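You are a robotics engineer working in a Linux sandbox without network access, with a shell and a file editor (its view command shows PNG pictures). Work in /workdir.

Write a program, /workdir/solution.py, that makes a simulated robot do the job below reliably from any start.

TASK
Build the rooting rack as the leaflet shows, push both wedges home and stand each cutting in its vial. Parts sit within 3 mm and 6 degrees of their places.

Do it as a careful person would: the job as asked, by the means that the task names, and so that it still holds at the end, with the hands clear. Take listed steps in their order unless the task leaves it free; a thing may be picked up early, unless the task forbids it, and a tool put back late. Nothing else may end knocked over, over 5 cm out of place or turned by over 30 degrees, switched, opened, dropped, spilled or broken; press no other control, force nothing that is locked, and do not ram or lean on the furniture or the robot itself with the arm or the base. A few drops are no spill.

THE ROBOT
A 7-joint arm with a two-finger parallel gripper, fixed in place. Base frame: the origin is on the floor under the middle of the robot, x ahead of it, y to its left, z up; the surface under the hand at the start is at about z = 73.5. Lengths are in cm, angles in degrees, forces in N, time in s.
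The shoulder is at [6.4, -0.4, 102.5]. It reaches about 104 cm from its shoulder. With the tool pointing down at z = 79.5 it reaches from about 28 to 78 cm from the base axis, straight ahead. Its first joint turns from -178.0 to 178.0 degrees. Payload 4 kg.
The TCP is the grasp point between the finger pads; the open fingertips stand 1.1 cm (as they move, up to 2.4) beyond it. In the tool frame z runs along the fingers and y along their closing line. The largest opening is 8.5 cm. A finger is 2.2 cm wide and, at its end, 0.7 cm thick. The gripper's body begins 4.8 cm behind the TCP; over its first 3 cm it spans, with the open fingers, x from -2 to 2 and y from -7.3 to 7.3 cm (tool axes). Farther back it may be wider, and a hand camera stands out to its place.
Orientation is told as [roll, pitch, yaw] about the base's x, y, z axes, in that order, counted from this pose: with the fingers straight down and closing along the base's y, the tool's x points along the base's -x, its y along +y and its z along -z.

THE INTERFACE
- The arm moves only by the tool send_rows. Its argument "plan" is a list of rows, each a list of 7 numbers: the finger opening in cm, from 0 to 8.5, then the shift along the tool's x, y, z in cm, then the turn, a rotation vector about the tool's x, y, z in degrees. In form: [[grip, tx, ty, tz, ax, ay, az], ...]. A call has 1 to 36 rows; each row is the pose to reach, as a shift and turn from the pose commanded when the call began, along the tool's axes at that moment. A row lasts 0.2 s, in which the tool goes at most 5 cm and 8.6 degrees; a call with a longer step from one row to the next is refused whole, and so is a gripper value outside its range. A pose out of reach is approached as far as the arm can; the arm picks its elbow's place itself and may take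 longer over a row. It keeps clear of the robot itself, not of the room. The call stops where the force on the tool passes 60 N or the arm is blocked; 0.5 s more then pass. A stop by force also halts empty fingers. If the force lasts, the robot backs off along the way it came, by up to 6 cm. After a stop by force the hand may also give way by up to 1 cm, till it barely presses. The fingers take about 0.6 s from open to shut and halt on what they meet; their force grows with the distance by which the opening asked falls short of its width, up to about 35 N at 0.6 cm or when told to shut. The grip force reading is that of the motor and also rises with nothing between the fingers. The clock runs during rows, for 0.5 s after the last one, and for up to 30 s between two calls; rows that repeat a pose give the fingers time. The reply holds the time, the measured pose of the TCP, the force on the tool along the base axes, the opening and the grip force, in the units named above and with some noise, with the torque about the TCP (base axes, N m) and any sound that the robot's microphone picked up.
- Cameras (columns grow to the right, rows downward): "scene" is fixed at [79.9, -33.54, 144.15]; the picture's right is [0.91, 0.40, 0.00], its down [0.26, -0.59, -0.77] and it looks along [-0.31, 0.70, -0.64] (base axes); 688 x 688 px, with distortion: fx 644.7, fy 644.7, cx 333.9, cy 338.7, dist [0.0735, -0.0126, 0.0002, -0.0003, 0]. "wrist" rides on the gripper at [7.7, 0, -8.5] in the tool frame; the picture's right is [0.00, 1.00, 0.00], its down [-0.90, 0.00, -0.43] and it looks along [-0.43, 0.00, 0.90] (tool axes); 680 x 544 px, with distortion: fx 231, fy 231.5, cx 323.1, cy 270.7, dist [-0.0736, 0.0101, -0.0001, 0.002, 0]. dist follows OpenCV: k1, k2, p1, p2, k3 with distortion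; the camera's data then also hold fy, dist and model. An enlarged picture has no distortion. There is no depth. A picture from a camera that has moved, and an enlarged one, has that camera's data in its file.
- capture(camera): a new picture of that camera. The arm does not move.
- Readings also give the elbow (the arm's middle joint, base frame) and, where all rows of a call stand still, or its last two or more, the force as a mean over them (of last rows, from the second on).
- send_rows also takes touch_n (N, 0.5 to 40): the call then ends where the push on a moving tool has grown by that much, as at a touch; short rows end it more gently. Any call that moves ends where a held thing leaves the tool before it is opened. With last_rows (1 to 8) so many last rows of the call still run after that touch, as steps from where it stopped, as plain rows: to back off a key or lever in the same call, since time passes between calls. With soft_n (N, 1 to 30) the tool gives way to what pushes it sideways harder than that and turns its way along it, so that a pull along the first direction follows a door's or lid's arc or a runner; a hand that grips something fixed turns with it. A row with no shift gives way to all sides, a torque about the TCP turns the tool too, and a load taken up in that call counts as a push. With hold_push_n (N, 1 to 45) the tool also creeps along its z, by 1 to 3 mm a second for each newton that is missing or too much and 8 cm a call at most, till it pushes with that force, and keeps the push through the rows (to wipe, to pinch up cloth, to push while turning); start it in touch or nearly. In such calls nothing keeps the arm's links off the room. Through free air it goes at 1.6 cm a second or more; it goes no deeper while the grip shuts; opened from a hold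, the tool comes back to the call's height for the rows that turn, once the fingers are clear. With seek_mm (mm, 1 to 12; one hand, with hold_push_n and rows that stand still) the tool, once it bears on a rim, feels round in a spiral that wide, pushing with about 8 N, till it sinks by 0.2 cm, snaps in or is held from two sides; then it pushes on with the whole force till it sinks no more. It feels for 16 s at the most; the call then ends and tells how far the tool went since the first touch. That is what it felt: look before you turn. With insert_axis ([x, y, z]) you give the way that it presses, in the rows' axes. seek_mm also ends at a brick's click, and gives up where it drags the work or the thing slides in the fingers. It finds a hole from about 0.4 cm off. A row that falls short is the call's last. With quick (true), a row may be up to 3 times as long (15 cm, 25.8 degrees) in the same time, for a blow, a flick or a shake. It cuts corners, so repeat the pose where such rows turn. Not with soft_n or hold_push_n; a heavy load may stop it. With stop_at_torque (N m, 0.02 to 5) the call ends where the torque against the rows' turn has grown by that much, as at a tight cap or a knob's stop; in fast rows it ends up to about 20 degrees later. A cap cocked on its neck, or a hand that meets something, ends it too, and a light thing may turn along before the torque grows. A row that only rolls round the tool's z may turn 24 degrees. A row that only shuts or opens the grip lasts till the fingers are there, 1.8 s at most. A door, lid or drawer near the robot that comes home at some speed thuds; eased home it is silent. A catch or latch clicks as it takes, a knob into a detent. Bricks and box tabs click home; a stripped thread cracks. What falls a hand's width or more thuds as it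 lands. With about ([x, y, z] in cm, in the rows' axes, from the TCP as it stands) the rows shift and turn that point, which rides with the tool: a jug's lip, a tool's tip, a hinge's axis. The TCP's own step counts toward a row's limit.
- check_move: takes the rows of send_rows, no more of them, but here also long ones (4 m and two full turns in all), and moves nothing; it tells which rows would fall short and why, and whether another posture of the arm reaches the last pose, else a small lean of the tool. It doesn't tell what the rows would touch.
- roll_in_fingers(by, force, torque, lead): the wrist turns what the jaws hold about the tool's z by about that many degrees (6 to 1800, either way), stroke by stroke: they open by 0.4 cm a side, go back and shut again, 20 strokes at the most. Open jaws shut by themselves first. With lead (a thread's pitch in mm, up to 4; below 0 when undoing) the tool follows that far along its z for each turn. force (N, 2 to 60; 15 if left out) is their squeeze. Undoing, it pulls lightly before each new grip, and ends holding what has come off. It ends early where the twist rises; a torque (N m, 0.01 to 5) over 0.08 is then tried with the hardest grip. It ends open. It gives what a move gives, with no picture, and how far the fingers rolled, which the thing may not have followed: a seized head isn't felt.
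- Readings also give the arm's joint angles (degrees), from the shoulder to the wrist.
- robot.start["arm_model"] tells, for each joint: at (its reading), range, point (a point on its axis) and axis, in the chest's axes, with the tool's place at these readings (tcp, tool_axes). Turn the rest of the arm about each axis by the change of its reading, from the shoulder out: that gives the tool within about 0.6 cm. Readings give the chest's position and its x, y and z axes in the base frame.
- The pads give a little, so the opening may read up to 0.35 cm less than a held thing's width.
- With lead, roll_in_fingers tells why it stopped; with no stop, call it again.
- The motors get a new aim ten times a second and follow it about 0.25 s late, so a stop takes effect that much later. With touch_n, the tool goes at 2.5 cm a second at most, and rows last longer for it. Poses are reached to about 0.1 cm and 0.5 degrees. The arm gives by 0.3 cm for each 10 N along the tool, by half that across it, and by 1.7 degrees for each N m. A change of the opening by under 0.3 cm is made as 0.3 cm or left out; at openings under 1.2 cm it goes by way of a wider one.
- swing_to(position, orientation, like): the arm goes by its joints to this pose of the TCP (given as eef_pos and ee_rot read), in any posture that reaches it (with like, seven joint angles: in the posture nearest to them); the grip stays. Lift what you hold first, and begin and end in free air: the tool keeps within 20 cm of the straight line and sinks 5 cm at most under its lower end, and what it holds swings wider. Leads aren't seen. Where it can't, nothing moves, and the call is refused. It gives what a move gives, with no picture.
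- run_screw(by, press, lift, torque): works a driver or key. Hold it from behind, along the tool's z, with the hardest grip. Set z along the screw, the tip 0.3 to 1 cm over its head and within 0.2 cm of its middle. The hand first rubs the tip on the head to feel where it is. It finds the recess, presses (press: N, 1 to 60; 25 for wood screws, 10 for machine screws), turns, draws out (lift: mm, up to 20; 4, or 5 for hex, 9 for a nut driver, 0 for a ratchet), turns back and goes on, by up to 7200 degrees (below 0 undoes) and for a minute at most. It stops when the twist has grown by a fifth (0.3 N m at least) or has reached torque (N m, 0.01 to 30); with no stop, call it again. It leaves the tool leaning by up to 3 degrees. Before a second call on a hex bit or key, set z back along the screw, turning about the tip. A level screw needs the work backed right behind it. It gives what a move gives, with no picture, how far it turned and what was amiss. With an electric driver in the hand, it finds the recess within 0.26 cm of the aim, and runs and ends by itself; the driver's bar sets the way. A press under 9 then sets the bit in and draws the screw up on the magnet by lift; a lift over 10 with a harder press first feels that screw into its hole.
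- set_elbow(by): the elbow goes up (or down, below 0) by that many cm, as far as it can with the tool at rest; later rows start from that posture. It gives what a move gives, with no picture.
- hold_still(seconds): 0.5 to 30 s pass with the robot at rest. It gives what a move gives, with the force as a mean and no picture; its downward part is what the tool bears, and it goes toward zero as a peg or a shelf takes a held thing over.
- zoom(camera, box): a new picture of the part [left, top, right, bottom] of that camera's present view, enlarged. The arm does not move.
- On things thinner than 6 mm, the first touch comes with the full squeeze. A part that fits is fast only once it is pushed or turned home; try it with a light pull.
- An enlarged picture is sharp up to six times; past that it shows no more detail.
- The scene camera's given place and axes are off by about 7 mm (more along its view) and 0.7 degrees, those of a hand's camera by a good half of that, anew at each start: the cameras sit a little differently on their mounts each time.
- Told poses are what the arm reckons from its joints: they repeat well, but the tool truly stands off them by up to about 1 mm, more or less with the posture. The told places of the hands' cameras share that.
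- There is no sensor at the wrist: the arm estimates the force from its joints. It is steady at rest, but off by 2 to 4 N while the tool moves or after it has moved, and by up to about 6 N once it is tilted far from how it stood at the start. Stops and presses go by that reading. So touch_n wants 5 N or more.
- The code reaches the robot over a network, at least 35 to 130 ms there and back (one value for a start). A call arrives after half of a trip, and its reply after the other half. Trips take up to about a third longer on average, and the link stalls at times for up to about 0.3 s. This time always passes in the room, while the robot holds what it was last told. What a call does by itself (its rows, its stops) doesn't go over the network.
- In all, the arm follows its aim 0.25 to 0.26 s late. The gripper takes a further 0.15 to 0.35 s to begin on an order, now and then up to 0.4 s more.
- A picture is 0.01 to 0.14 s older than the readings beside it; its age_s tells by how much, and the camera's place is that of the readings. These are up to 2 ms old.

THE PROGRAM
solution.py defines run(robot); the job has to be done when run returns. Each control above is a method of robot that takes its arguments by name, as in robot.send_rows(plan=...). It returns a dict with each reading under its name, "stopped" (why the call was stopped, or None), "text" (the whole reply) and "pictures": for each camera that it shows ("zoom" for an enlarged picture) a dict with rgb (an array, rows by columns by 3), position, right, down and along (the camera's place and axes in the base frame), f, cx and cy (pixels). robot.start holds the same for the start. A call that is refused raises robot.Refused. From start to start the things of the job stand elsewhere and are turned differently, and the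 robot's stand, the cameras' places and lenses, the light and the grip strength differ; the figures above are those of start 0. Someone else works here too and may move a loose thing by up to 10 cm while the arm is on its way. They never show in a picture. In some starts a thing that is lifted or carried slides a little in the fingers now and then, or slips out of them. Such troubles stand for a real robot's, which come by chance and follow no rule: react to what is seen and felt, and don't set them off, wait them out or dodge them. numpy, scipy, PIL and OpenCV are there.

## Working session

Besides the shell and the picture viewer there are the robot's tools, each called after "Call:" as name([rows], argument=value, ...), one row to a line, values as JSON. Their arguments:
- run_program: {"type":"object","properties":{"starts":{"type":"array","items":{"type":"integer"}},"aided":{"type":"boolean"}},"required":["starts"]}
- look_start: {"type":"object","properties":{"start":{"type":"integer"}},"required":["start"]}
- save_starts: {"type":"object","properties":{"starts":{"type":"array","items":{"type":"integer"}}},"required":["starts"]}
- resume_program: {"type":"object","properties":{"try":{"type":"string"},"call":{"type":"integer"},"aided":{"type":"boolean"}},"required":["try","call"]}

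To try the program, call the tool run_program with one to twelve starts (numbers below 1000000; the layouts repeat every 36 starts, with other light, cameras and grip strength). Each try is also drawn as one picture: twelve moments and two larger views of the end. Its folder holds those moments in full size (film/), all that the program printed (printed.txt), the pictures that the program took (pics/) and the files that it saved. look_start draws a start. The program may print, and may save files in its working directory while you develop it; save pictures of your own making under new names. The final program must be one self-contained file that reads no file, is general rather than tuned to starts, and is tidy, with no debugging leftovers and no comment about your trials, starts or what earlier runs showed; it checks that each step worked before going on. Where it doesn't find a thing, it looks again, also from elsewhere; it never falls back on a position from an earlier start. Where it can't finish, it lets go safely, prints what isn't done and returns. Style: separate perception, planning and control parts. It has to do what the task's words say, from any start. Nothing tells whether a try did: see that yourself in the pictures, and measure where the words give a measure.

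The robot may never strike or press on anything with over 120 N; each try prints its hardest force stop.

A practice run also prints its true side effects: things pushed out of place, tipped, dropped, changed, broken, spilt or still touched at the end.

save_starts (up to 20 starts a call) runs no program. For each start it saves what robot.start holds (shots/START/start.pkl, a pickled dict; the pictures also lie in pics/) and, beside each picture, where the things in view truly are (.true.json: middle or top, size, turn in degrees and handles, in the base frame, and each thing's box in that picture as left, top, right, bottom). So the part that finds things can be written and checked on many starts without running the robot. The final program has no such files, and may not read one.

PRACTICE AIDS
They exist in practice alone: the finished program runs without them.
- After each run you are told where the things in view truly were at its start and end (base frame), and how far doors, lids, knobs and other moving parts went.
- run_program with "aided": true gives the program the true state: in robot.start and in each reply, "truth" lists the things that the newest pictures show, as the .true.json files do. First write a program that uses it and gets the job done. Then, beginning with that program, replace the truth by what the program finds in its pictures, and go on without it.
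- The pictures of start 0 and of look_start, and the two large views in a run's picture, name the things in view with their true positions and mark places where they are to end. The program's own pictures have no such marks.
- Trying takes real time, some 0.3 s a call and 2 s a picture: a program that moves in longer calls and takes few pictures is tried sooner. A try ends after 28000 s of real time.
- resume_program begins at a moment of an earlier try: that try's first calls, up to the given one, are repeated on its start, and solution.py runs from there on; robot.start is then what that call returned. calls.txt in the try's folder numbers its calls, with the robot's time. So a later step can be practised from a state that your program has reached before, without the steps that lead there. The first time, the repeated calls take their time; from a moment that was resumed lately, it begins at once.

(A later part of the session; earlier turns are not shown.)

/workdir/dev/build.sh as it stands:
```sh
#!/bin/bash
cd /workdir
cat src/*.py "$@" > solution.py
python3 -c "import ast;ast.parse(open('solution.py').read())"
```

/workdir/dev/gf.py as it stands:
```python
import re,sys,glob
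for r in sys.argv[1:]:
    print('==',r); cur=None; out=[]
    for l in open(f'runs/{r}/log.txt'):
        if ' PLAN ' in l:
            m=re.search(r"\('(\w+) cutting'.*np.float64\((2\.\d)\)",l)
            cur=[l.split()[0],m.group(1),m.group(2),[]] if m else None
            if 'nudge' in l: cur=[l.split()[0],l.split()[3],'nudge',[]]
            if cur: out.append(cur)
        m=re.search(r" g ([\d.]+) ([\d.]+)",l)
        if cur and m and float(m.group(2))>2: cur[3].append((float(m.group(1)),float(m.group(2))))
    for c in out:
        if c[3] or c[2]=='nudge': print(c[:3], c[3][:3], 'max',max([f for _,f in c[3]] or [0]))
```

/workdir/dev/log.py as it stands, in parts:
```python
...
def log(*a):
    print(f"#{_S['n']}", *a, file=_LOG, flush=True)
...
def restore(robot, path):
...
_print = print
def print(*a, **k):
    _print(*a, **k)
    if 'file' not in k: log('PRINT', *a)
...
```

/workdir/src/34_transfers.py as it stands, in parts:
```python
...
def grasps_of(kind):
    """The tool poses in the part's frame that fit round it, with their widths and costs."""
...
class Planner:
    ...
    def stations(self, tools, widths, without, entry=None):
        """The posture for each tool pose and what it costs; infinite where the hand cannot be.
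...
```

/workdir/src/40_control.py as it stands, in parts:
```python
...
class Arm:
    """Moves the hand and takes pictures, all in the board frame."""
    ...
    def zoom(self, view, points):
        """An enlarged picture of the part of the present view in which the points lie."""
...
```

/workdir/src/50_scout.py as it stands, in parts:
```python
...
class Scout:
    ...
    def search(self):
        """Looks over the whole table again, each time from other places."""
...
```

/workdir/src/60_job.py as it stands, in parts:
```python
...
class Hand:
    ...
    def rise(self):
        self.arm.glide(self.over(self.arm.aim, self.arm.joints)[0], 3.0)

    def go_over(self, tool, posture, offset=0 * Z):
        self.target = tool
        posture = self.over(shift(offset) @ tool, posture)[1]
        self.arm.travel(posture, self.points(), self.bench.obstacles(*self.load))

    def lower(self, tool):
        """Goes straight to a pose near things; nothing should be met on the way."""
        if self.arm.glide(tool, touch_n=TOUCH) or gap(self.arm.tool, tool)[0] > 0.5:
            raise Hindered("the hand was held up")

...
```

```bash
cd /workdir && python3 dev/gf.py $(ls runs | grep -E '^0(2[0-9]|31)_') 2>&1 | awk '/==/{h=$0; next} {if(h){print h; h=""} print}' | cut -c1-130 | head -150
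```

```text
== 020_start19
['#352', 'purple', '2.9'] [(2.32, 9.0), (2.32, 7.9), (2.32, 7.8)] max 9.1
== 021_start19
['#352', 'purple', '2.9'] [(2.32, 8.9), (2.32, 8.4), (2.32, 7.7)] max 8.9
['#391', 'green', '2.9'] [(2.37, 8.7), (2.37, 8.3), (2.37, 8.3)] max 8.7
['#414', 'green', '2.9'] [(2.37, 8.4), (2.37, 8.7), (2.37, 8.6)] max 8.9
== 022_start19
['#352', 'purple', '2.9'] [(2.32, 8.9), (2.32, 8.1), (2.32, 7.7)] max 8.9
['#390', 'purple', '2.9'] [(2.39, 11.1), (2.39, 9.9), (2.39, 9.6)] max 11.1
['#423', 'green', '2.9'] [(2.32, 8.6), (2.32, 8.2), (2.32, 8.5)] max 8.6
['#448', 'green', '2.9'] [(2.32, 9.0), (2.28, 9.1), (2.28, 8.9)] max 9.4
['#488', 'red', 'nudge'] [(0.0, 11.9), (0.0, 12.1)] max 12.1
['#490', 'red', 'nudge'] [(0.0, 12.2), (0.0, 11.5)] max 12.2
['#492', 'red', 'nudge'] [(0.0, 11.6), (0.0, 12.0)] max 12.0
['#494', 'red', 'nudge'] [(0.0, 11.6), (0.0, 11.8)] max 11.8
['#496', 'red', 'nudge'] [(0.0, 11.4), (0.0, 11.9)] max 11.9
['#498', 'red', 'nudge'] [(0.0, 11.9), (0.0, 11.7)] max 11.9
['#500', 'red', 'nudge'] [(0.0, 11.6), (0.0, 11.8)] max 11.8
['#502', 'red', 'nudge'] [(0.0, 11.7), (0.0, 11.5)] max 11.7
['#504', 'red', 'nudge'] [(0.0, 12.3), (0.0, 11.9)] max 12.3
['#506', 'red', 'nudge'] [(0.0, 11.7), (0.0, 12.1)] max 12.1
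['#508', 'red', 'nudge'] [(0.0, 11.6), (0.0, 11.7)] max 11.7
['#510', 'red', 'nudge'] [(0.0, 11.5), (0.0, 11.7)] max 11.7
['#512', 'red', 'nudge'] [(0.0, 11.6), (0.0, 11.9)] max 11.9
['#514', 'red', 'nudge'] [(0.0, 11.6), (0.0, 11.3)] max 11.6
['#516', 'red', 'nudge'] [(0.0, 12.2), (0.0, 11.3)] max 12.2
['#518', 'red', 'nudge'] [(0.0, 12.1), (0.0, 11.6), (0.0, 11.4)] max 12.1
== 023_start6
['#235', 'wedge', 'nudge'] [(0.0, 18.2), (0.0, 18.6), (0.0, 18.4)] max 18.9
['#266', 'wedge', 'nudge'] [(0.0, 20.0), (0.0, 19.5), (0.0, 20.4)] max 20.7
['#296', 'wedge', 'nudge'] [(0.0, 19.7), (0.0, 20.1), (0.0, 20.1)] max 20.5
['#326', 'wedge', 'nudge'] [(0.0, 19.8), (0.0, 20.7), (0.0, 20.4)] max 20.7
['#356', 'wedge', 'nudge'] [(0.0, 20.4), (0.0, 20.4), (0.0, 20.4)] max 20.4
['#386', 'wedge', 'nudge'] [(0.0, 18.9), (0.0, 18.8), (0.0, 18.9)] max 19.6
['#416', 'wedge', 'nudge'] [(0.0, 18.8), (0.0, 19.2), (0.0, 18.8)] max 19.2
['#447', 'wedge', 'nudge'] [(0.0, 19.0), (0.0, 19.7), (0.0, 20.0)] max 20.2
['#477', 'wedge', 'nudge'] [(0.0, 19.6), (0.0, 19.8), (0.0, 20.5)] max 20.5
['#507', 'wedge', 'nudge'] [(0.0, 19.3), (0.0, 19.8), (0.0, 19.2)] max 19.8
['#538', 'wedge', 'nudge'] [(0.0, 20.0), (0.0, 20.2), (0.0, 20.4)] max 20.6
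['#568', 'wedge', 'nudge'] [(0.0, 19.5), (0.0, 20.5), (0.0, 20.2)] max 20.6
['#595', 'wedge', 'nudge'] [(0.0, 20.1), (0.0, 20.0), (0.0, 20.1)] max 20.2
['#622', 'wedge', 'nudge'] [(0.0, 20.4), (0.0, 20.1), (0.0, 20.0)] max 21.1
['#652', 'wedge', 'nudge'] [(0.0, 19.8), (0.0, 19.8), (0.0, 20.4)] max 20.4
['#682', 'wedge', 'nudge'] [(0.0, 20.0), (0.0, 20.3), (0.0, 20.2)] max 20.5
== 024_start19
['#437', 'purple', '2.9'] [(2.32, 8.2), (2.32, 7.9), (2.32, 8.4)] max 8.5
['#474', 'green', '2.9'] [(2.37, 8.8), (2.37, 8.5), (2.37, 8.6)] max 8.8
['#497', 'green', '2.9'] [(2.32, 9.5), (2.32, 8.8), (2.28, 9.5)] max 9.5
['#534', 'red', '2.4'] [(2.09, 12.9), (1.88, 10.2), (1.83, 9.5)] max 12.9
['#557', 'red', '2.9'] [(2.37, 9.1), (2.37, 8.5), (2.37, 8.0)] max 9.1
['#593', 'yellow', '2.4'] [(2.04, 13.5), (1.96, 11.5), (1.92, 10.0)] max 13.5
['#615', 'yellow', '2.9'] [(2.37, 8.2), (2.37, 8.7), (2.37, 8.0)] max 8.7
== 025_start0
Traceback (most recent call last):
  File "/workdir/dev/gf.py", line 4, in <module>
    for l in open(f'runs/{r}/log.txt'):
             ~~~~^^^^^^^^^^^^^^^^^^^^^
FileNotFoundError: [Errno 2] No such file or directory: 'runs/025_start0/log.txt'
```

```bash
cd /workdir && cat > exp/h.py <<'EOF'

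def main(robot):
    R = robot._r
    def rows(plan, **k):
        r = R.send_rows(plan=plan, **k); _print([p[0] for p in plan][-3:], plan[-1][3], '->', r['t'], r['grip_width'], r['grasp_force'], (r['stopped'] or '')[:50]); return r
    def watch(n):
        out = []
        for _ in range(n):
            r = R.zoom(camera='wrist', box=[0, 0, 100, 80]); out.append((r.get('t'), r.get('grip_width'), r.get('grasp_force')))
        _print('   ', ' '.join(f'{t}:{w}/{f}' for t, w, f in out))
    class J: pass
    _S['job'] = J(); _S['job'].arm = Arm(R)
    _print(R.check_move(plan=[[4, 0, 0, 0, 0, 0, 0]]).keys())
    rows([[3.0, 0, 0, 0, 0, 0, 0]])
    rows([[2.7, 0, 0, 0, 0, 0, 0]]); watch(12)
    rows([[4.1, 0, 0, 0, 0, 0, 0]])
    rows([[1.9, 0, 0, -0.1, 0, 0, 0]]); watch(15)
    rows([[1.9, 0, 0, 0, 0, 0, 0]])
    rows([[1.9, 0, 0, 0, 0, 0, 0]])
EOF
dev/build.sh dev/log.py exp/h.py
```

```text
(no output)
```

Call:
resume_program(try="031_start0", call=867)

```text
start 0: the program ran to its end; ended at 1283 s after 34 calls; force stops 0; side effects: rack cutting0 broken; rack cutting1 broken; rack cutting1 is still touched; picture: runs/034_start0/film.png
truly, at the start (base frame, cm): side cheek middle [37.9, 60.6, 79.6], turned -45.0 degrees; locking wedge middle [26.0, 53.2, 75.4], turned -36.0 degrees; side cheek middle [69.8, 28.7, 79.6], turned -45.0 degrees; locking wedge middle [34.3, 49.9, 75.4], turned -43.0 degrees; top rail middle [40.4, 31.2, 76.1], turned -45.0 degrees; rooting vial middle [28.7, 66.8, 79.9], turned -136.0 degrees; tradescantia cutting middle [75.2, 24.7, 75.8], turned -2.0 degrees; rooting vial middle [36.1, 83.1, 74.9], turned 136.0 degrees; pothos cutting middle [45.0, 38.3, 75.8], turned 13.0 degrees; rooting vial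 middle [21.6, 69.7, 79.9], turned -154.0 degrees; coleus cutting middle [64.0, 1.5, 75.8], turned 114.0 degrees; rooting vial middle [18.3, 51.0, 79.9], turned -27.0 degrees; philodendron cutting middle [73.7, 8.9, 75.8], turned -62.0 degrees; slate sign middle [30.9, 69.0, 76.8], turned -45.0 degrees; work board middle [47.7, 38.5, 76.6], turned -45.0 degrees; rooting rack base middle [52.8, 43.6, 75.4], turned -45.0 degrees
truly, at the end (base frame, cm): side cheek middle [43.1, 53.4, 80.2], turned -45.0 degrees; locking wedge middle [42.9, 53.5, 84.4], turned -45.0 degrees; side cheek middle [62.6, 33.8, 80.2], turned -45.0 degrees; locking wedge middle [62.7, 33.7, 84.4], turned 135.0 degrees; top rail middle [52.8, 43.6, 82.9], turned -45.0 degrees; rooting vial middle [55.1, 41.3, 80.7], turned 179.0 degrees; tradescantia cutting middle [46.1, 50.3, 87.8], turned 93.0 degrees; rooting vial middle [59.6, 36.8, 80.7], turned 28.0 degrees; pothos cutting middle [44.9, 38.4, 75.8], turned 14.0 degrees; rooting vial middle [50.6, 45.9, 80.7], turned 158.0 degrees; coleus cutting middle [64.0, 1.5, 75.8], turned 114.0 degrees; rooting vial middle [46.0, 50.4, 80.7], turned -71.0 degrees; philodendron cutting middle [73.7, 8.9, 75.8], turned -62.0 degrees; slate sign middle [50.3, 41.1, 77.2], turned -45.0 degrees; work board middle [47.7, 38.5, 76.6], turned -45.0 degrees; rooting rack base middle [52.8, 43.6, 75.4], turned -45.0 degrees
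dict_keys(['stopped', 'text', 'every row is in reach', 'pictures'])
[3.0] 0 -> 1276.3 3.0 0.1 
[2.7] 0 -> 1277.5 2.24 0.1 
    None:None/None None:None/None None:None/None None:None/None None:None/None None:None/None None:None/None None:None/None None:None/None None:None/None None:None/None None:None/None
[4.1] 0 -> 1279.3 4.08 0.0 
[1.9] -0.1 -> 1280.7 2.2 9.2 
    None:None/None None:None/None None:None/None None:None/None None:None/None None:None/None None:None/None None:None/None None:None/None None:None/None None:None/None None:None/None None:None/None None:None/None None:None/None
[1.9] 0 -> 1282.5 2.12 9.4 
[1.9] 0 -> 1283.2 2.12 9.6 
calls 0 real 27 t 1275.1
```

```bash
cd /workdir && python3 dev/gf.py $(ls runs/*/log.txt | cut -d/ -f2 | grep -E '^0(2[5-9]|31)_') 2>&1 | grep -v "nudge" | awk '/==/{h=$0; next} {if(h){print h; h=""} print}' | cut -c1-130 | head -150
```

```text
== 029_start18
['#517', 'green', '2.5'] [(2.28, 9.6), (2.2, 9.3), (2.2, 9.3)] max 9.6
['#544', 'purple', '2.9'] [(2.2, 8.6), (2.2, 8.1), (2.2, 8.3)] max 8.9
['#567', 'purple', '2.9'] [(2.16, 9.7), (2.16, 9.2), (2.16, 9.7)] max 10.1
['#603', 'green', '2.9'] [(2.2, 8.8), (2.2, 9.0), (2.2, 8.4)] max 9.0
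['#702', 'red', '2.4'] [(1.8, 16.7), (1.72, 10.2), (1.72, 10.1)] max 16.7
['#725', 'red', '2.9'] [(2.2, 9.8), (2.2, 8.9), (2.2, 9.0)] max 9.8
['#761', 'yellow', '2.9'] [(2.16, 10.1), (2.16, 9.2), (2.16, 9.2)] max 10.1
== 029_start2
['#510', 'purple', '2.9'] [(2.04, 9.0)] max 9.0
== 029_start20
['#403', 'purple', '2.4'] [(1.96, 18.2), (1.76, 13.2), (1.68, 11.5)] max 18.2
['#426', 'purple', '2.9'] [(2.12, 10.5), (2.16, 8.2), (2.16, 7.8)] max 10.5
['#462', 'green', '2.4'] [(1.72, 12.1), (1.72, 10.7), (1.72, 11.0)] max 12.1
['#485', 'green', '2.9'] [(2.2, 10.1), (2.2, 9.0), (2.2, 8.9)] max 10.1
['#522', 'red', '2.9'] [(2.16, 10.4), (2.16, 9.7), (2.16, 10.3)] max 10.4
['#560', 'yellow', '2.9'] [(2.2, 10.2), (2.2, 9.5), (2.2, 9.3)] max 10.2
['#594', 'yellow', '2.9'] [(2.24, 7.3), (2.2, 8.8), (2.2, 8.8)] max 9.4
== 029_start42
['#497', 'purple', '2.4'] [(1.98, 16.9), (1.75, 12.4), (1.71, 11.1)] max 16.9
['#520', 'purple', '2.9'] [(2.2, 10.6), (2.2, 9.2), (2.2, 8.8)] max 10.6
['#556', 'green', '2.9'] [(2.24, 9.7), (2.24, 8.7), (2.24, 9.7)] max 9.7
['#596', 'red', '2.4'] [(1.98, 17.8), (1.79, 11.4), (1.75, 10.3)] max 17.8
['#633', 'red', '2.9'] [(2.28, 9.2), (2.24, 8.7), (2.24, 9.3)] max 9.3
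['#703', 'red', '2.4'] [(1.79, 13.4), (1.71, 12.2), (1.71, 12.4)] max 13.4
['#743', 'red', '2.9'] [(2.28, 8.3), (2.28, 8.8), (2.28, 8.8)] max 9.0
['#780', 'yellow', '2.4'] [(1.94, 17.2), (1.75, 11.6), (1.75, 10.8)] max 17.2
== 029_start9
['#170', 'green', '2.9'] [(2.24, 9.9), (2.24, 8.9), (2.24, 9.1)] max 9.9
['#551', 'purple', '2.9'] [(2.21, 11.1), (2.24, 7.6), (2.24, 7.4)] max 11.1
['#587', 'green', '2.9'] [(2.24, 9.9), (2.24, 9.6), (2.24, 9.8)] max 9.9
['#625', 'red', '2.4'] [(1.87, 12.2), (1.79, 11.6), (1.77, 10.7)] max 12.2
['#661', 'red', '2.9'] [(2.37, 9.1), (2.24, 9.5), (2.24, 9.0)] max 9.5
['#778', 'red', '2.4'] [(1.95, 18.6), (1.77, 10.8), (1.77, 10.5)] max 18.6
== 031_start0
['#663', 'purple', '2.9'] [(2.44, 7.9)] max 7.9
['#781', 'purple', '2.9'] [(2.44, 2.8), (2.44, 2.5), (2.44, 2.3)] max 2.8
['#822', 'purple', '2.9'] [(2.44, 2.6), (2.44, 2.5), (2.44, 2.7)] max 2.7
['#858', 'green', '2.9'] [(2.2, 26.9)] max 26.9
['#1203', 'green', '2.9'] [(2.44, 2.2)] max 2.2
== 031_start2
['#489', 'purple', '2.9'] [(2.4, 8.1)] max 8.1
['#782', 'purple', '2.9'] [(2.44, 2.7), (2.44, 2.7)] max 2.7
== 031_start3
['#437', 'purple', '2.9'] [(2.4, 20.6)] max 20.6
['#468', 'purple', '2.9'] [(2.48, 2.8)] max 2.8
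== 031_start4
['#486', 'purple', '2.9'] [(2.49, 5.4), (2.49, 4.0), (2.49, 4.2)] max 5.4
['#522', 'green', '2.9'] [(2.52, 4.3), (2.52, 3.5), (2.52, 4.0)] max 4.3
['#558', 'red', '2.9'] [(2.52, 3.7), (2.52, 3.1), (2.52, 3.7)] max 3.7
['#580', 'red', '2.9'] [(2.52, 4.6), (2.52, 3.4), (2.52, 4.3)] max 4.6
['#616', 'yellow', '2.9'] [(2.52, 4.8), (2.52, 4.4), (2.52, 3.9)] max 4.8
== 031_start42
['#532', 'purple', '2.9'] [(2.55, 2.8)] max 2.8
['#565', 'purple', '2.9'] [(2.51, 3.7), (2.47, 2.9), (2.47, 3.5)] max 3.7
['#602', 'green', '2.9'] [(2.51, 4.0), (2.51, 3.5), (2.51, 3.7)] max 4.0
['#663', 'red', '2.9'] [(2.51, 3.2), (2.51, 3.7), (2.51, 3.5)] max 3.7
['#722', 'yellow', '2.9'] [(2.55, 3.1), (2.55, 2.8), (2.55, 3.3)] max 3.7
== 031_start5
['#584', 'purple', '2.9'] [(2.6, 3.4), (2.57, 2.8), (2.57, 2.5)] max 3.4
['#620', 'green', '2.9'] [(2.64, 3.4), (2.6, 2.7), (2.6, 2.4)] max 3.4
['#657', 'red', '2.9'] [(2.57, 4.0), (2.52, 2.8), (2.52, 3.4)] max 4.0
['#680', 'red', '2.9'] [(2.6, 3.8), (2.57, 2.4), (2.57, 2.8)] max 3.8
['#716', 'yellow', '2.9'] [(2.64, 3.7), (2.6, 2.3), (2.6, 2.5)] max 3.7
['#739', 'yellow', '2.9'] [(2.57, 4.1), (2.52, 3.3), (2.52, 3.1)] max 4.1
== 031_start7
['#448', 'purple', '2.9'] [(2.56, 4.2), (2.53, 3.0), (2.53, 2.7)] max 4.2
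['#470', 'purple', '2.9'] [(2.56, 4.0), (2.53, 3.6), (2.53, 2.7)] max 4.0
['#508', 'green', '2.9'] [(2.56, 6.2), (2.53, 3.6), (2.53, 3.1)] max 6.2
['#544', 'red', '2.9'] [(2.56, 4.7), (2.53, 3.8), (2.53, 3.6)] max 4.7
['#567', 'red', '2.9'] [(2.53, 4.4), (2.53, 3.5), (2.53, 3.6)] max 4.4
['#626', 'yellow', '2.9'] [(2.56, 4.3), (2.53, 3.4), (2.53, 3.8)] max 4.3
== 031_start9
['#181', 'green', '2.9'] [(2.55, 4.2), (2.52, 3.7), (2.52, 3.2)] max 4.2
['#691', 'purple', '2.9'] [(2.52, 4.8)] max 4.8
['#724', 'purple', '2.9'] [(2.52, 2.9), (2.47, 2.2)] max 2.9
['#759', 'purple', '2.9'] [(2.52, 2.5)] max 2.5
['#791', 'purple', '2.9'] [(2.52, 2.7), (2.47, 2.1), (2.47, 2.1)] max 2.7
['#812', 'purple', '2.9'] [(2.44, 2.2), (2.39, 2.1), (2.39, 2.3)] max 2.3
['#848', 'green', '2.9'] [(2.55, 6.8)] max 6.8
['#884', 'green', '2.9'] [(2.52, 5.1), (2.44, 2.4), (2.44, 2.2)] max 5.1
['#954', 'red', '2.9'] [(2.52, 4.8), (2.47, 3.5), (2.47, 3.0)] max 4.8
['#990', 'yellow', '2.9'] [(2.52, 4.6), (2.52, 3.9), (2.52, 4.3)] max 4.6
```

```bash
cd /workdir && python3 - <<'EOF'
import re,glob
for f in sorted(glob.glob('runs/031_*/log.txt')):
    print(f); cur=None; out=[]
    for l in open(f):
        if ' PLAN ' in l and 'nudge' not in l:
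            m=re.search(r"\('([\w ]+)'.*(?:True|False), (?:np.float64\()?([\d.]+)",l)
            cur=[m.group(1)[:5],m.group(2),[]] if m else None
            if cur and 'cutting' not in l: out.append(cur)
        m=re.search(r" g ([\d.]+) ([\d.]+)",l)
        if cur and m and float(m.group(2))>2: cur[2].append((float(m.group(1)),float(m.group(2))))
    seen=set()
    for c in out:
        if c[2] and (c[0],c[1]) not in seen:
            seen.add((c[0],c[1])); print('   ',c[0],c[1],c[2][:3])
EOF
```

```text
runs/031_start0/log.txt
    cheek 1.2 [(1.2, 30.1), (1.2, 31.0), (1.2, 30.4)]
    vial 2.8 [(2.8, 30.4), (2.8, 30.4), (2.8, 30.5)]
    slate 0.5 [(0.48, 32.1), (0.48, 31.9), (0.48, 31.9)]
    top r 5.0 [(5.0, 32.0), (5.0, 31.9), (5.0, 32.1)]
    wedge 1.2 [(1.2, 30.0), (1.2, 29.7), (1.2, 29.7)]
runs/031_start2/log.txt
    cheek 1.2 [(1.2, 33.5), (1.2, 34.1), (1.2, 33.5)]
    slate 0.5 [(0.48, 37.6), (0.48, 36.7), (0.48, 36.8)]
    top r 5.0 [(4.99, 34.2), (4.99, 33.3), (4.99, 34.4)]
    wedge 1.2 [(1.2, 36.1), (1.2, 36.4), (1.2, 35.7)]
    vial 2.8 [(2.81, 36.1), (2.81, 35.8), (2.81, 36.0)]
runs/031_start3/log.txt
    cheek 1.2 [(1.21, 29.0), (1.21, 28.7), (1.21, 28.6)]
    slate 0.5 [(0.48, 26.2), (0.48, 26.1), (0.48, 26.2)]
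    top r 5.0 [(5.0, 25.3), (5.0, 25.5), (5.0, 25.9)]
    wedge 1.2 [(1.21, 24.6), (1.21, 25.1), (1.21, 23.8)]
    vial 2.8 [(2.75, 25.0), (2.75, 25.5), (2.75, 26.0)]
runs/031_start4/log.txt
    cheek 1.2 [(1.19, 31.3), (1.19, 30.9), (1.19, 30.4)]
    slate 0.5 [(0.49, 31.9), (0.49, 32.2), (0.49, 31.9)]
    top r 5.0 [(4.99, 29.9), (4.99, 30.0), (4.99, 30.2)]
    wedge 1.2 [(1.19, 31.2), (1.19, 30.9), (1.19, 31.1)]
    wedge 4.4 [(4.41, 30.9), (4.41, 31.4), (4.41, 31.1)]
    vial 2.8 [(2.73, 28.9), (2.73, 29.0), (2.73, 29.4)]
runs/031_start42/log.txt
    cheek 1.2 [(1.22, 33.4), (1.22, 34.1), (1.22, 33.8)]
    slate 0.5 [(0.49, 30.4), (0.49, 31.1), (0.49, 31.5)]
    top r 5.0 [(5.02, 30.1), (5.02, 30.0), (5.02, 29.5)]
    wedge 4.4 [(4.41, 29.6), (4.41, 29.3), (4.41, 29.4)]
    wedge 2.0 [(2.01, 30.9), (2.01, 30.7), (2.01, 30.9)]
    wedge 1.2 [(1.22, 30.2), (1.22, 29.5), (1.22, 29.6)]
    vial 2.8 [(2.77, 29.8), (2.77, 29.8), (2.77, 29.5)]
runs/031_start5/log.txt
    cheek 1.2 [(1.21, 21.0), (1.21, 20.9), (1.21, 20.7)]
    slate 0.5 [(0.48, 19.1), (0.48, 18.3), (0.48, 19.2)]
    top r 5.0 [(5.0, 19.7), (5.0, 20.3), (5.0, 20.0)]
    wedge 1.2 [(1.21, 20.6), (1.21, 20.9), (1.21, 20.6)]
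    vial 2.8 [(2.72, 18.4), (2.72, 18.1), (2.72, 17.9)]
runs/031_start7/log.txt
    cheek 1.2 [(1.2, 26.3), (1.2, 26.8), (1.2, 26.2)]
    slate 0.5 [(0.47, 24.9), (0.47, 24.3), (0.47, 24.1)]
    top r 5.0 [(5.0, 23.5), (5.0, 23.5), (5.0, 23.5)]
    wedge 1.2 [(1.2, 24.5), (1.2, 23.8), (1.2, 23.4)]
    vial 2.8 [(2.75, 24.6), (2.75, 24.4), (2.75, 23.6)]
runs/031_start9/log.txt
    cheek 1.2 [(1.2, 19.2), (1.2, 19.8), (1.2, 19.8)]
    slate 0.5 [(0.47, 20.4), (0.47, 20.7), (0.47, 20.2)]
    top r 5.0 [(4.99, 20.0), (4.99, 19.7), (4.99, 20.0)]
    wedge 1.2 [(1.2, 23.2), (1.2, 23.1), (1.2, 22.8)]
    vial 2.8 [(2.76, 20.3), (2.76, 20.4), (2.76, 19.8)]
```

```bash
cd /workdir && cat > exp/h.py <<'EOF'

def main(robot):
    R = robot._r
    def rows(plan, **k):
        r = R.send_rows(plan=plan, **k); _print([p[0] for p in plan][-3:], plan[-1][3], '->', r['t'], r['grip_width'], r['grasp_force'], (r['stopped'] or '')[:50]); return r
    def watch(n):
        out = []
        for _ in range(n):
            r = R.capture(camera='wrist'); out.append((r.get('t'), r.get('grip_width'), r.get('grasp_force')))
        _print('   ', ' '.join(f'{str(t)[2:]}:{w}/{f}' for t, w, f in out))
    class J: pass
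    _S['job'] = J(); _S['job'].arm = Arm(R)
    rows([[3.0, 0, 0, -3, 0, 0, 0]]); watch(5)
    rows([[2.7, 0, 0, -0.2, 0, 0, 0]]); watch(6)
    rows([[4.1, 0, 0, 0.2, 0, 0, 0]]); watch(6)
    rows([[4.1, 0, 0, 1.5, 0, 0, 0], [4.1, 0, 0, 2.8, 0, 0, 0]])
    rows([[1.9, 0, 0, 0.2, 0, 0, 0]]); watch(14)
    rows([[1.9, 0, 0, 0, 0, 0, 0]])
    rows([[1.9, 0, 0, 0, 0, 0, 0]])
    rows([[4.1, 0, 0, 0, 0, 0, 0]])
EOF
dev/build.sh dev/log.py exp/h.py
```

```text
(no output)
```

Call:
resume_program(try="031_start0", call=867)

```text
start 0: the program ran to its end; ended at 1286 s after 39 calls; force stops 0; side effects: rack cutting0 broken; rack cutting1 broken; picture: runs/035_start0/film.png
truly, at the start (base frame, cm): side cheek middle [37.9, 60.6, 79.6], turned -45.0 degrees; locking wedge middle [26.0, 53.2, 75.4], turned -36.0 degrees; side cheek middle [69.8, 28.7, 79.6], turned -45.0 degrees; locking wedge middle [34.3, 49.9, 75.4], turned -43.0 degrees; top rail middle [40.4, 31.2, 76.1], turned -45.0 degrees; rooting vial middle [28.7, 66.8, 79.9], turned -136.0 degrees; tradescantia cutting middle [75.2, 24.7, 75.8], turned -2.0 degrees; rooting vial middle [36.1, 83.1, 74.9], turned 136.0 degrees; pothos cutting middle [45.0, 38.3, 75.8], turned 13.0 degrees; rooting vial middle [21.6, 69.7, 79.9], turned -154.0 degrees; coleus cutting middle [64.0, 1.5, 75.8], turned 114.0 degrees; rooting vial middle [18.3, 51.0, 79.9], turned -27.0 degrees; philodendron cutting middle [73.7, 8.9, 75.8], turned -62.0 degrees; slate sign middle [30.9, 69.0, 76.8], turned -45.0 degrees; work board middle [47.7, 38.5, 76.6], turned -45.0 degrees; rooting rack base middle [52.8, 43.6, 75.4], turned -45.0 degrees
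truly, at the end (base frame, cm): side cheek middle [43.1, 53.4, 80.2], turned -45.0 degrees; locking wedge middle [42.9, 53.5, 84.4], turned -45.0 degrees; side cheek middle [62.6, 33.8, 80.2], turned -45.0 degrees; locking wedge middle [62.7, 33.7, 84.4], turned 135.0 degrees; top rail middle [52.8, 43.6, 82.9], turned -45.0 degrees; rooting vial middle [55.1, 41.3, 80.7], turned 179.0 degrees; tradescantia cutting middle [46.1, 50.3, 87.8], turned 93.0 degrees; rooting vial middle [59.6, 36.8, 80.7], turned 28.0 degrees; pothos cutting middle [44.9, 38.3, 75.8], turned 14.0 degrees; rooting vial middle [50.6, 45.9, 80.7], turned 158.0 degrees; coleus cutting middle [64.0, 1.5, 75.8], turned 114.0 degrees; rooting vial middle [46.0, 50.4, 80.7], turned -71.0 degrees; philodendron cutting middle [73.7, 8.9, 75.8], turned -62.0 degrees; slate sign middle [50.3, 41.1, 77.2], turned -45.0 degrees; work board middle [47.7, 38.5, 76.6], turned -45.0 degrees; rooting rack base middle [52.8, 43.6, 75.4], turned -45.0 degrees
[3.0] -3 -> 1276.3 3.0 0.1 
    ne:None/None ne:None/None ne:None/None ne:None/None ne:None/None
[2.7] -0.2 -> 1277.9 2.72 0.0 
    ne:None/None ne:None/None ne:None/None ne:None/None ne:None/None ne:None/None
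[4.1] 0.2 -> 1279.5 4.12 0.1 
    ne:None/None ne:None/None ne:None/None ne:None/None ne:None/None ne:None/None
[4.1, 4.1] 2.8 -> 1280.7 4.12 0.0 
[1.9] 0.2 -> 1282.0 2.12 17.1 
    ne:None/None ne:None/None ne:None/None ne:None/None ne:None/None ne:None/None ne:None/None ne:None/None ne:None/None ne:None/None ne:None/None ne:None/None ne:None/None ne:None/None
[1.9] 0 -> 1283.5 2.12 7.8 
[1.9] 0 -> 1284.2 2.12 8.5 
[4.1] 0 -> 1285.6 4.16 0.0 
calls 0 real 34 t 1275.1
```

```bash
cd /workdir && cat > exp/h.py <<'EOF'

def main(robot):
    R = robot._r; last = [R.start['t']]
    def rows(gs, say=True, **k):
        r = R.send_rows(plan=[[g, 0, 0, 0, 0, 0, 0] if np.isscalar(g) else g for g in gs], **k)
        s = f"[{r['t'] - last[0]:.1f}s {r['grip_width']}/{r['grasp_force']}{'!' if r['stopped'] else ''}]"; last[0] = r['t']; return s
    class J: pass
    _S['job'] = J(); _S['job'].arm = Arm(R)
    for start, asked in ((3.15, 2.85), (3.1, 2.8), (3.0, 2.7), (4.1, 2.4), (4.1, 1.9)):
        out = []
        for n in (1, 2, 3, 4, 5, 6, 8, 12):
            rows([4.1, 4.1]); rows([start, start]); out.append(rows([asked] * n))
        _print(start, asked, *out)
EOF
dev/build.sh dev/log.py exp/h.py
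```

```text
(no output)
```

Call:
resume_program(try="031_start0", call=867)

```text
start 0: the program ran to its end; ended at 1448 s after 120 calls; force stops 0; side effects: rack cutting0 broken; rack cutting1 broken; rack cutting1 is still touched; picture: runs/036_start0/film.png
truly, at the start (base frame, cm): side cheek middle [37.9, 60.6, 79.6], turned -45.0 degrees; locking wedge middle [26.0, 53.2, 75.4], turned -36.0 degrees; side cheek middle [69.8, 28.7, 79.6], turned -45.0 degrees; locking wedge middle [34.3, 49.9, 75.4], turned -43.0 degrees; top rail middle [40.4, 31.2, 76.1], turned -45.0 degrees; rooting vial middle [28.7, 66.8, 79.9], turned -136.0 degrees; tradescantia cutting middle [75.2, 24.7, 75.8], turned -2.0 degrees; rooting vial middle [36.1, 83.1, 74.9], turned 136.0 degrees; pothos cutting middle [45.0, 38.3, 75.8], turned 13.0 degrees; rooting vial middle [21.6, 69.7, 79.9], turned -154.0 degrees; coleus cutting middle [64.0, 1.5, 75.8], turned 114.0 degrees; rooting vial middle [18.3, 51.0, 79.9], turned -27.0 degrees; philodendron cutting middle [73.7, 8.9, 75.8], turned -62.0 degrees; slate sign middle [30.9, 69.0, 76.8], turned -45.0 degrees; work board middle [47.7, 38.5, 76.6], turned -45.0 degrees; rooting rack base middle [52.8, 43.6, 75.4], turned -45.0 degrees
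truly, at the end (base frame, cm): side cheek middle [43.1, 53.4, 80.2], turned -45.0 degrees; locking wedge middle [42.9, 53.5, 84.4], turned -45.0 degrees; side cheek middle [62.6, 33.8, 80.2], turned -45.0 degrees; locking wedge middle [62.7, 33.7, 84.4], turned 135.0 degrees; top rail middle [52.8, 43.6, 82.9], turned -45.0 degrees; rooting vial middle [55.1, 41.3, 80.7], turned 179.0 degrees; tradescantia cutting middle [46.1, 50.3, 87.8], turned 93.0 degrees; rooting vial middle [59.6, 36.8, 80.7], turned 28.0 degrees; pothos cutting middle [45.0, 38.2, 75.8], turned 13.0 degrees; rooting vial middle [50.6, 45.9, 80.7], turned 158.0 degrees; coleus cutting middle [64.0, 1.5, 75.8], turned 114.0 degrees; rooting vial middle [46.0, 50.4, 80.7], turned -71.0 degrees; philodendron cutting middle [73.7, 8.9, 75.8], turned -62.0 degrees; slate sign middle [50.3, 41.1, 77.2], turned -45.0 degrees; work board middle [47.7, 38.5, 76.6], turned -45.0 degrees; rooting rack base middle [52.8, 43.6, 75.4], turned -45.0 degrees
3.15 2.85 [1.2s 2.84/0.9] [0.9s 2.88/0.9] [1.2s 2.88/0.7] [1.3s 2.88/0.5] [1.6s 2.88/0.1] [1.8s 2.88/0.2] [2.3s 2.88/0.1] [2.9s 2.92/0.0]
3.1 2.8 [1.3s 2.84/0.6] [1.0s 2.88/0.7] [1.1s 2.8/1.0] [1.3s 2.84/0.9] [1.6s 2.88/1.3] [1.7s 2.8/1.0] [2.1s 2.84/0.9] [3.0s 2.88/0.8]
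3.0 2.7 [1.3s 2.64/2.8] [1.0s 2.4/21.5] [1.1s 2.72/0.5] [1.3s 2.72/0.8] [1.6s 2.76/1.0] [1.8s 2.76/0.3] [2.1s 2.68/1.3] [3.0s 2.72/0.5]
4.1 2.4 [2.0s 2.44/0.0!] [1.4s 2.48/1.3] [1.5s 2.4/0.9] [1.8s 2.44/1.1] [2.1s 2.48/1.0] [2.2s 2.4/1.6] [2.5s 2.44/0.9] [3.5s 2.48/0.6]
4.1 1.9 [1.8s 2.08/6.9] [2.4s 2.0/3.2!] [2.0s 1.96/4.5] [2.4s 2.04/5.1!] [2.2s 1.96/1.6!] [2.3s 1.92/2.1] [2.0s 2.52/2.3!] [1.9s 1.92/0.7!]
calls 0 real 218 t 1275.1
```

```bash
cd /workdir && cat > exp/h.py <<'EOF'

def main(robot):
    R = robot._r; last = [R.start['t']]
    def rows(gs, say=True, **k):
        r = R.send_rows(plan=[[g, 0, 0, 0, 0, 0, 0] if np.isscalar(g) else g for g in gs], **k)
        s = f"[{r['t'] - last[0]:.1f}s {r['grip_width']}/{r['grasp_force']}{'!' if r['stopped'] else ''}]"; last[0] = r['t']; return s
    class J: pass
    _S['job'] = J(); _S['job'].arm = Arm(R)
    rows([[4.1, 0, 0, -3, 0, 0, 0], [4.1, 0, 0, -6, 0, 0, 0]])
    for start, asked in ((4.1, 2.4), (3.0, 2.7), (8.5, 2.4), (3.0, 2.85), (3.0, 2.92)):
        out = []
        for plan in ([asked], [asked] * 2, [asked] * 2, [asked] * 3, [[asked, 0, 0, 1, 0, 0, 0]], [[asked, 0, 0, -1, 0, 0, 0]], [start, asked], [start, [asked, 0, 0, 1, 0, 0, 0]], [start, [asked, 0, 0, -1, 0, 0, 0]]):
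            rows([5, 5]); rows([start] * 3); out.append(rows(plan))
        _print(start, asked, *out)
EOF
dev/build.sh dev/log.py exp/h.py
```

```text
(no output)
```

Call:
resume_program(try="031_start0", call=867)

```text
start 0: the program ran to its end; ended at 1465 s after 136 calls; force stops 0; side effects: rack cutting0 broken; picture: runs/037_start0/film.png
truly, at the start (base frame, cm): side cheek middle [37.9, 60.6, 79.6], turned -45.0 degrees; locking wedge middle [26.0, 53.2, 75.4], turned -36.0 degrees; side cheek middle [69.8, 28.7, 79.6], turned -45.0 degrees; locking wedge middle [34.3, 49.9, 75.4], turned -43.0 degrees; top rail middle [40.4, 31.2, 76.1], turned -45.0 degrees; rooting vial middle [28.7, 66.8, 79.9], turned -136.0 degrees; tradescantia cutting middle [75.2, 24.7, 75.8], turned -2.0 degrees; rooting vial middle [36.1, 83.1, 74.9], turned 136.0 degrees; pothos cutting middle [45.0, 38.3, 75.8], turned 13.0 degrees; rooting vial middle [21.6, 69.7, 79.9], turned -154.0 degrees; coleus cutting middle [64.0, 1.5, 75.8], turned 114.0 degrees; rooting vial middle [18.3, 51.0, 79.9], turned -27.0 degrees; philodendron cutting middle [73.7, 8.9, 75.8], turned -62.0 degrees; slate sign middle [30.9, 69.0, 76.8], turned -45.0 degrees; work board middle [47.7, 38.5, 76.6], turned -45.0 degrees; rooting rack base middle [52.8, 43.6, 75.4], turned -45.0 degrees
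truly, at the end (base frame, cm): side cheek middle [43.1, 53.4, 80.2], turned -45.0 degrees; locking wedge middle [42.9, 53.5, 84.4], turned -45.0 degrees; side cheek middle [62.6, 33.8, 80.2], turned -45.0 degrees; locking wedge middle [62.7, 33.7, 84.4], turned 135.0 degrees; top rail middle [52.8, 43.6, 82.9], turned -45.0 degrees; rooting vial middle [55.1, 41.3, 80.7], turned 179.0 degrees; tradescantia cutting middle [46.1, 50.3, 87.8], turned 93.0 degrees; rooting vial middle [59.6, 36.8, 80.7], turned 28.0 degrees; pothos cutting middle [45.0, 38.3, 75.8], turned 13.0 degrees; rooting vial middle [50.6, 45.9, 80.7], turned 158.0 degrees; coleus cutting middle [64.0, 1.5, 75.8], turned 114.0 degrees; rooting vial middle [46.0, 50.4, 80.7], turned -71.0 degrees; philodendron cutting middle [73.7, 8.9, 75.8], turned -62.0 degrees; slate sign middle [50.3, 41.1, 77.2], turned -45.0 degrees; work board middle [47.7, 38.5, 76.6], turned -45.0 degrees; rooting rack base middle [52.8, 43.6, 75.4], turned -45.0 degrees
4.1 2.4 [1.2s 2.4/0.0] [1.3s 2.4/0.0] [1.3s 2.4/0.0] [1.6s 2.4/0.1] [1.2s 2.4/0.0] [1.2s 2.4/0.1] [1.4s 2.4/0.0] [1.5s 2.4/0.0] [1.4s 2.4/0.2]
3.0 2.7 [1.2s 2.72/0.0] [1.5s 2.72/0.1] [1.5s 2.72/0.0] [1.1s 2.72/0.0] [1.3s 2.72/0.1] [1.2s 2.72/0.0] [1.4s 2.72/0.0] [1.5s 2.72/0.1] [1.5s 2.72/0.1]
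8.5 2.4 [1.3s 2.4/0.0] [1.6s 2.36/0.1] [1.6s 2.36/0.2] [1.7s 2.36/0.0] [1.3s 2.44/0.0] [1.3s 2.36/0.0] [1.5s 2.44/0.0] [1.6s 2.36/0.0] [1.5s 2.4/0.1]
3.0 2.85 [0.7s 3.0/0.1] [0.9s 3.0/0.1] [1.0s 3.0/0.0] [1.2s 3.0/0.0] [0.7s 3.0/0.1] [0.7s 3.0/0.0] [1.0s 3.0/0.1] [0.9s 3.0/0.0] [0.9s 3.0/0.0]
3.0 2.92 [0.8s 3.0/0.0] [0.9s 3.0/0.2] [0.9s 3.0/0.0] [1.2s 3.0/0.1] [0.7s 3.0/0.0] [0.7s 3.0/0.1] [0.9s 3.0/0.1] [1.0s 3.0/0.1] [0.9s 3.0/0.0]
calls 0 real 97 t 1275.1
```

```bash
cd /workdir && cat > exp/h.py <<'EOF'

def main(robot):
    job = restore(robot, '/workdir/runs/031_start0/state858.pkl')
    arm, hand, pl, bench = job.arm, job.hand, job.planner, job.bench
    arm.opening = 4.1
    hand.rise()
    part = job.seats[9].part
    g, w, c = grasps_of(part.kind)
    q, cost = pl.stations(part.pose @ g, w, [part])
    k = np.argmin(cost + c)
    hand.go_over(part.pose @ g[k], q[k], 3 * Z); hand.lower(part.pose @ g[k])
    R = robot._r; last = [arm.reading['t']]
    def rows(gs, say=True, **k):
        r = R.send_rows(plan=[[g, 0, 0, 0, 0, 0, 0] if np.isscalar(g) else g for g in gs], **k)
        s = f"[{r['t'] - last[0]:.1f}s {r['grip_width']}/{r['grasp_force']}{'!' if r['stopped'] else ''}]"; last[0] = r['t']; return s
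    for start, asked in ((3.2, 2.8), (3.2, 2.75), (3.2, 2.7), (3.0, 2.7), (3.2, 2.6), (3.2, 2.5), (4.1, 2.5), (3.2, 2.3), (4.1, 2.0)):
        out = []
        for n in (1, 2):
            rows([4.1, 4.1]); rows([start, start]); out.append(rows([asked] * n)); out.append(rows([asked])); out.append(rows([asked] * 8)); out.append('|')
        _print(start, asked, *out)
    rows([4.1, 4.1])
    _print(*[str(a) + rows([a] * 4) for a in (2.0, 2.3, 2.6, 2.3, 2.6, 2.75, 2.9)])
EOF
dev/build.sh dev/log.py exp/h.py
```

```text
(no output)
```

Call:
resume_program(try="031_start0", call=867)

```text
start 0: the program ran to its end; ended at 1418 s after 102 calls; force stops 0; side effects: rack cutting0 broken; rack vial1 is still touched; picture: runs/038_start0/film.png
truly, at the start (base frame, cm): side cheek middle [37.9, 60.6, 79.6], turned -45.0 degrees; locking wedge middle [26.0, 53.2, 75.4], turned -36.0 degrees; side cheek middle [69.8, 28.7, 79.6], turned -45.0 degrees; locking wedge middle [34.3, 49.9, 75.4], turned -43.0 degrees; top rail middle [40.4, 31.2, 76.1], turned -45.0 degrees; rooting vial middle [28.7, 66.8, 79.9], turned -136.0 degrees; tradescantia cutting middle [75.2, 24.7, 75.8], turned -2.0 degrees; rooting vial middle [36.1, 83.1, 74.9], turned 136.0 degrees; pothos cutting middle [45.0, 38.3, 75.8], turned 13.0 degrees; rooting vial middle [21.6, 69.7, 79.9], turned -154.0 degrees; coleus cutting middle [64.0, 1.5, 75.8], turned 114.0 degrees; rooting vial middle [18.3, 51.0, 79.9], turned -27.0 degrees; philodendron cutting middle [73.7, 8.9, 75.8], turned -62.0 degrees; slate sign middle [30.9, 69.0, 76.8], turned -45.0 degrees; work board middle [47.7, 38.5, 76.6], turned -45.0 degrees; rooting rack base middle [52.8, 43.6, 75.4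], turned -45.0 degrees
truly, at the end (base frame, cm): side cheek middle [43.1, 53.4, 80.2], turned -45.0 degrees; locking wedge middle [42.9, 53.5, 84.4], turned -45.0 degrees; side cheek middle [62.6, 33.8, 80.2], turned -45.0 degrees; locking wedge middle [62.7, 33.7, 84.4], turned 135.0 degrees; top rail middle [52.8, 43.6, 82.9], turned -45.0 degrees; rooting vial middle [55.1, 41.3, 80.7], turned 179.0 degrees; tradescantia cutting middle [46.1, 50.3, 87.8], turned 93.0 degrees; rooting vial middle [59.6, 36.7, 80.7], turned 29.0 degrees; pothos cutting middle [45.0, 38.3, 75.8], turned 13.0 degrees; rooting vial middle [50.6, 45.9, 80.7], turned 158.0 degrees; coleus cutting middle [64.0, 1.5, 75.8], turned 114.0 degrees; rooting vial middle [46.0, 50.4, 80.7], turned -71.0 degrees; philodendron cutting middle [73.7, 8.9, 75.8], turned -62.0 degrees; slate sign middle [50.3, 41.1, 77.2], turned -45.0 degrees; rooting rack base middle [52.8, 43.6, 75.4], turned -45.0 degrees; work board middle [47.7, 38.5, 76.6], turned -45.0 degrees
3.2 2.8 [0.9s 2.8/0.0] [0.8s 2.8/0.0] [2.1s 2.8/0.1] | [1.2s 2.8/0.1] [0.7s 2.8/0.0] [2.1s 2.8/0.0] |
3.2 2.75 [1.2s 2.72/0.1] [0.7s 2.72/0.7] [2.2s 2.72/0.4] | [1.4s 2.72/0.1] [0.7s 2.72/0.0] [2.2s 2.72/0.1] |
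3.2 2.7 [1.0s 2.72/0.1] [0.7s 2.72/0.0] [2.2s 2.72/0.2] | [1.6s 2.72/0.2] [0.7s 2.72/0.0] [2.2s 2.72/0.0] |
3.0 2.7 [1.2s 2.72/0.0] [0.7s 2.72/0.1] [2.2s 2.72/0.0] | [0.9s 2.72/0.0] [0.8s 2.72/0.1] [2.1s 2.72/0.0] |
3.2 2.6 [1.1s 2.72/17.1] [0.8s 2.72/21.0] [2.1s 2.72/20.1] | [1.3s 2.72/5.0] [0.8s 2.72/5.3] [2.1s 2.72/4.8] |
3.2 2.5 [1.0s 2.72/16.7] [0.7s 2.72/16.5] [2.1s 2.72/16.5] | [1.6s 2.72/16.9] [0.7s 2.72/17.5] [2.2s 2.72/17.4] |
4.1 2.5 [1.3s 2.72/16.8] [0.7s 2.72/17.7] [2.2s 2.72/16.7] | [1.3s 2.72/16.9] [1.3s 2.72/20.8] [2.1s 2.72/20.8] |
3.2 2.3 [1.2s 2.72/20.7] [0.7s 2.72/19.7] [2.1s 2.72/20.4] | [1.2s 2.72/20.3] [0.7s 2.72/20.3] [2.2s 2.72/21.1] |
4.1 2.0 [1.7s 2.72/34.0] [0.8s 2.72/35.0] [2.1s 2.72/34.3] | [2.0s 2.72/34.3] [0.8s 2.72/34.1] [2.1s 2.72/33.9] |
2.0[1.7s 2.72/33.5] 2.3[1.3s 2.72/21.6] 2.6[1.4s 2.72/4.6] 2.3[1.7s 2.72/19.3] 2.6[1.4s 2.72/4.8] 2.75[1.8s 2.8/0.0] 2.9[1.4s 2.8/0.0]
calls 862 real 215 t 1284.8
```

```bash
cd /workdir && cat > exp/h.py <<'EOF'

def main(robot):
    R = robot._r; last = [R.start['t']]
    def rows(gs, say=True, **k):
        r = R.send_rows(plan=[[g, 0, 0, 0, 0, 0, 0] if np.isscalar(g) else [g[0], 0, 0, g[1], 0, 0, 0] for g in gs], **k)
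        s = f"[{r['t'] - last[0]:.1f}s {r['grip_width']}/{r['grasp_force']}{'!' if r['stopped'] else ''}]"; last[0] = r['t']; return s
    class J: pass
    _S['job'] = J(); _S['job'].arm = Arm(R)
    rows([(4.1, -3), (4.1, -6)])
    for asked in (2.84, 2.82, 2.8, 2.78, 2.75, 3.16, 3.2):
        rows([4.1]); _print(rows([3.0] * 3), asked, rows([asked]), rows([asked] * 5))
    rows([4.1]); rows([3.0] * 3)
    _print(*[f"{a}{rows([a] * 3)}" for a in (2.9, 2.8, 2.7, 2.6, 2.5, 2.4, 2.3)])
    for d in (0.1, 0.3, 1.0):
        rows([4.1]); a = rows([(2.3, -d), (2.44, 0), (2.44, -d), (2.44, 0), (2.44, -d), (2.44, 0)]); b = rows([2.44] * 4)
        rows([4.1]); _print(d, a, b, rows([(2.3, -d), (3.0, 0), (2.3, -d), (3.0, 0), (2.3, -d), (3.0, 0)]))
    rows([4.1]); _print('ramp', rows(list(np.arange(3.0, 2.39, -0.05))), rows([2.4] * 3))
EOF
dev/build.sh dev/log.py exp/h.py
```

```text
(no output)
```

Call:
resume_program(try="031_start0", call=867)

```text
start 0: the program ran to its end; ended at 1352 s after 56 calls; force stops 0; side effects: rack cutting0 broken; picture: runs/039_start0/film.png
truly, at the start (base frame, cm): side cheek middle [37.9, 60.6, 79.6], turned -45.0 degrees; locking wedge middle [26.0, 53.2, 75.4], turned -36.0 degrees; side cheek middle [69.8, 28.7, 79.6], turned -45.0 degrees; locking wedge middle [34.3, 49.9, 75.4], turned -43.0 degrees; top rail middle [40.4, 31.2, 76.1], turned -45.0 degrees; rooting vial middle [28.7, 66.8, 79.9], turned -136.0 degrees; tradescantia cutting middle [75.2, 24.7, 75.8], turned -2.0 degrees; rooting vial middle [36.1, 83.1, 74.9], turned 136.0 degrees; pothos cutting middle [45.0, 38.3, 75.8], turned 13.0 degrees; rooting vial middle [21.6, 69.7, 79.9], turned -154.0 degrees; coleus cutting middle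 [64.0, 1.5, 75.8], turned 114.0 degrees; rooting vial middle [18.3, 51.0, 79.9], turned -27.0 degrees; philodendron cutting middle [73.7, 8.9, 75.8], turned -62.0 degrees; slate sign middle [30.9, 69.0, 76.8], turned -45.0 degrees; work board middle [47.7, 38.5, 76.6], turned -45.0 degrees; rooting rack base middle [52.8, 43.6, 75.4], turned -45.0 degrees
truly, at the end (base frame, cm): side cheek middle [43.1, 53.4, 80.2], turned -45.0 degrees; locking wedge middle [42.9, 53.5, 84.4], turned -45.0 degrees; side cheek middle [62.6, 33.8, 80.2], turned -45.0 degrees; locking wedge middle [62.7, 33.7, 84.4], turned 135.0 degrees; top rail middle [52.8, 43.6, 82.9], turned -45.0 degrees; rooting vial middle [55.1, 41.3, 80.7], turned 179.0 degrees; tradescantia cutting middle [46.1, 50.3, 87.8], turned 93.0 degrees; rooting vial middle [59.6, 36.8, 80.7], turned 28.0 degrees; pothos cutting middle [45.0, 38.3, 75.8], turned 13.0 degrees; rooting vial middle [50.6, 45.9, 80.7], turned 158.0 degrees; coleus cutting middle [64.0, 1.5, 75.8], turned 114.0 degrees; rooting vial middle [46.0, 50.4, 80.7], turned -71.0 degrees; philodendron cutting middle [73.7, 8.9, 75.8], turned -62.0 degrees; slate sign middle [50.3, 41.1, 77.2], turned -45.0 degrees; work board middle [47.7, 38.5, 76.6], turned -45.0 degrees; rooting rack base middle [52.8, 43.6, 75.4], turned -45.0 degrees
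[1.5s 3.0/0.0] 2.84 [0.8s 3.0/0.1] [1.7s 3.0/0.1]
[1.5s 3.0/0.1] 2.82 [1.3s 2.72/0.0] [1.5s 2.72/0.0]
[1.6s 3.0/0.1] 2.8 [1.2s 2.72/0.0] [1.6s 2.72/0.0]
[1.5s 3.0/0.1] 2.78 [1.3s 2.72/0.1] [1.5s 2.72/0.1]
[1.5s 3.0/0.1] 2.75 [1.3s 2.72/0.1] [1.7s 2.72/0.1]
[1.8s 3.0/0.0] 3.16 [0.7s 3.0/0.1] [1.6s 3.0/0.1]
[1.6s 3.0/0.0] 3.2 [1.2s 3.32/0.1] [1.5s 3.32/0.1]
2.9[1.2s 3.0/0.1] 2.8[1.1s 2.72/0.2] 2.7[1.1s 2.72/0.1] 2.6[1.2s 2.72/0.1] 2.5[1.1s 2.4/0.1] 2.4[1.2s 2.4/0.1] 2.3[1.1s 2.4/0.0]
0.1 [1.7s 2.4/0.2] [1.3s 2.4/0.0] [2.2s 2.96/0.0]
0.3 [1.7s 2.48/0.1] [1.4s 2.48/0.0] [1.7s 2.96/0.1]
1.0 [1.7s 2.44/0.2] [1.4s 2.44/0.0] [2.3s 2.96/0.1]
ramp [3.8s 2.36/0.1] [1.2s 2.36/0.1]
calls 0 real 41 t 1275.1
```

```bash
cd /workdir && cat > exp/h.py <<'EOF'

def main(robot):
    R = robot._r; last = [R.start['t'], 0]
    def rows(gs, say=True, **k):
        r = R.send_rows(plan=[[g, 0, 0, 0, 0, 0, 0] if np.isscalar(g) else [g[0], 0, 0, g[1], 0, 0, 0] for g in gs], **k)
        s = f"[{r['t'] - last[0]:.1f}s {r['grip_width']}/{r['grasp_force']}{'!' if r['stopped'] else ''}]"; last[:] = r['t'], r['grip_width']; return s
    class J: pass
    _S['job'] = J(); _S['job'].arm = Arm(R)
    for k in range(10):
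        rows([4.1]); out = [rows([3.0])]
        for step in range(2 if k < 5 else 3):
            a = round(last[1] - 0.21, 2); out += [a, rows([a]), rows([a])]
        _print(*out, rows([a] * 6))
    rows([4.1])
EOF
dev/build.sh dev/log.py exp/h.py
```

```text
(no output)
```

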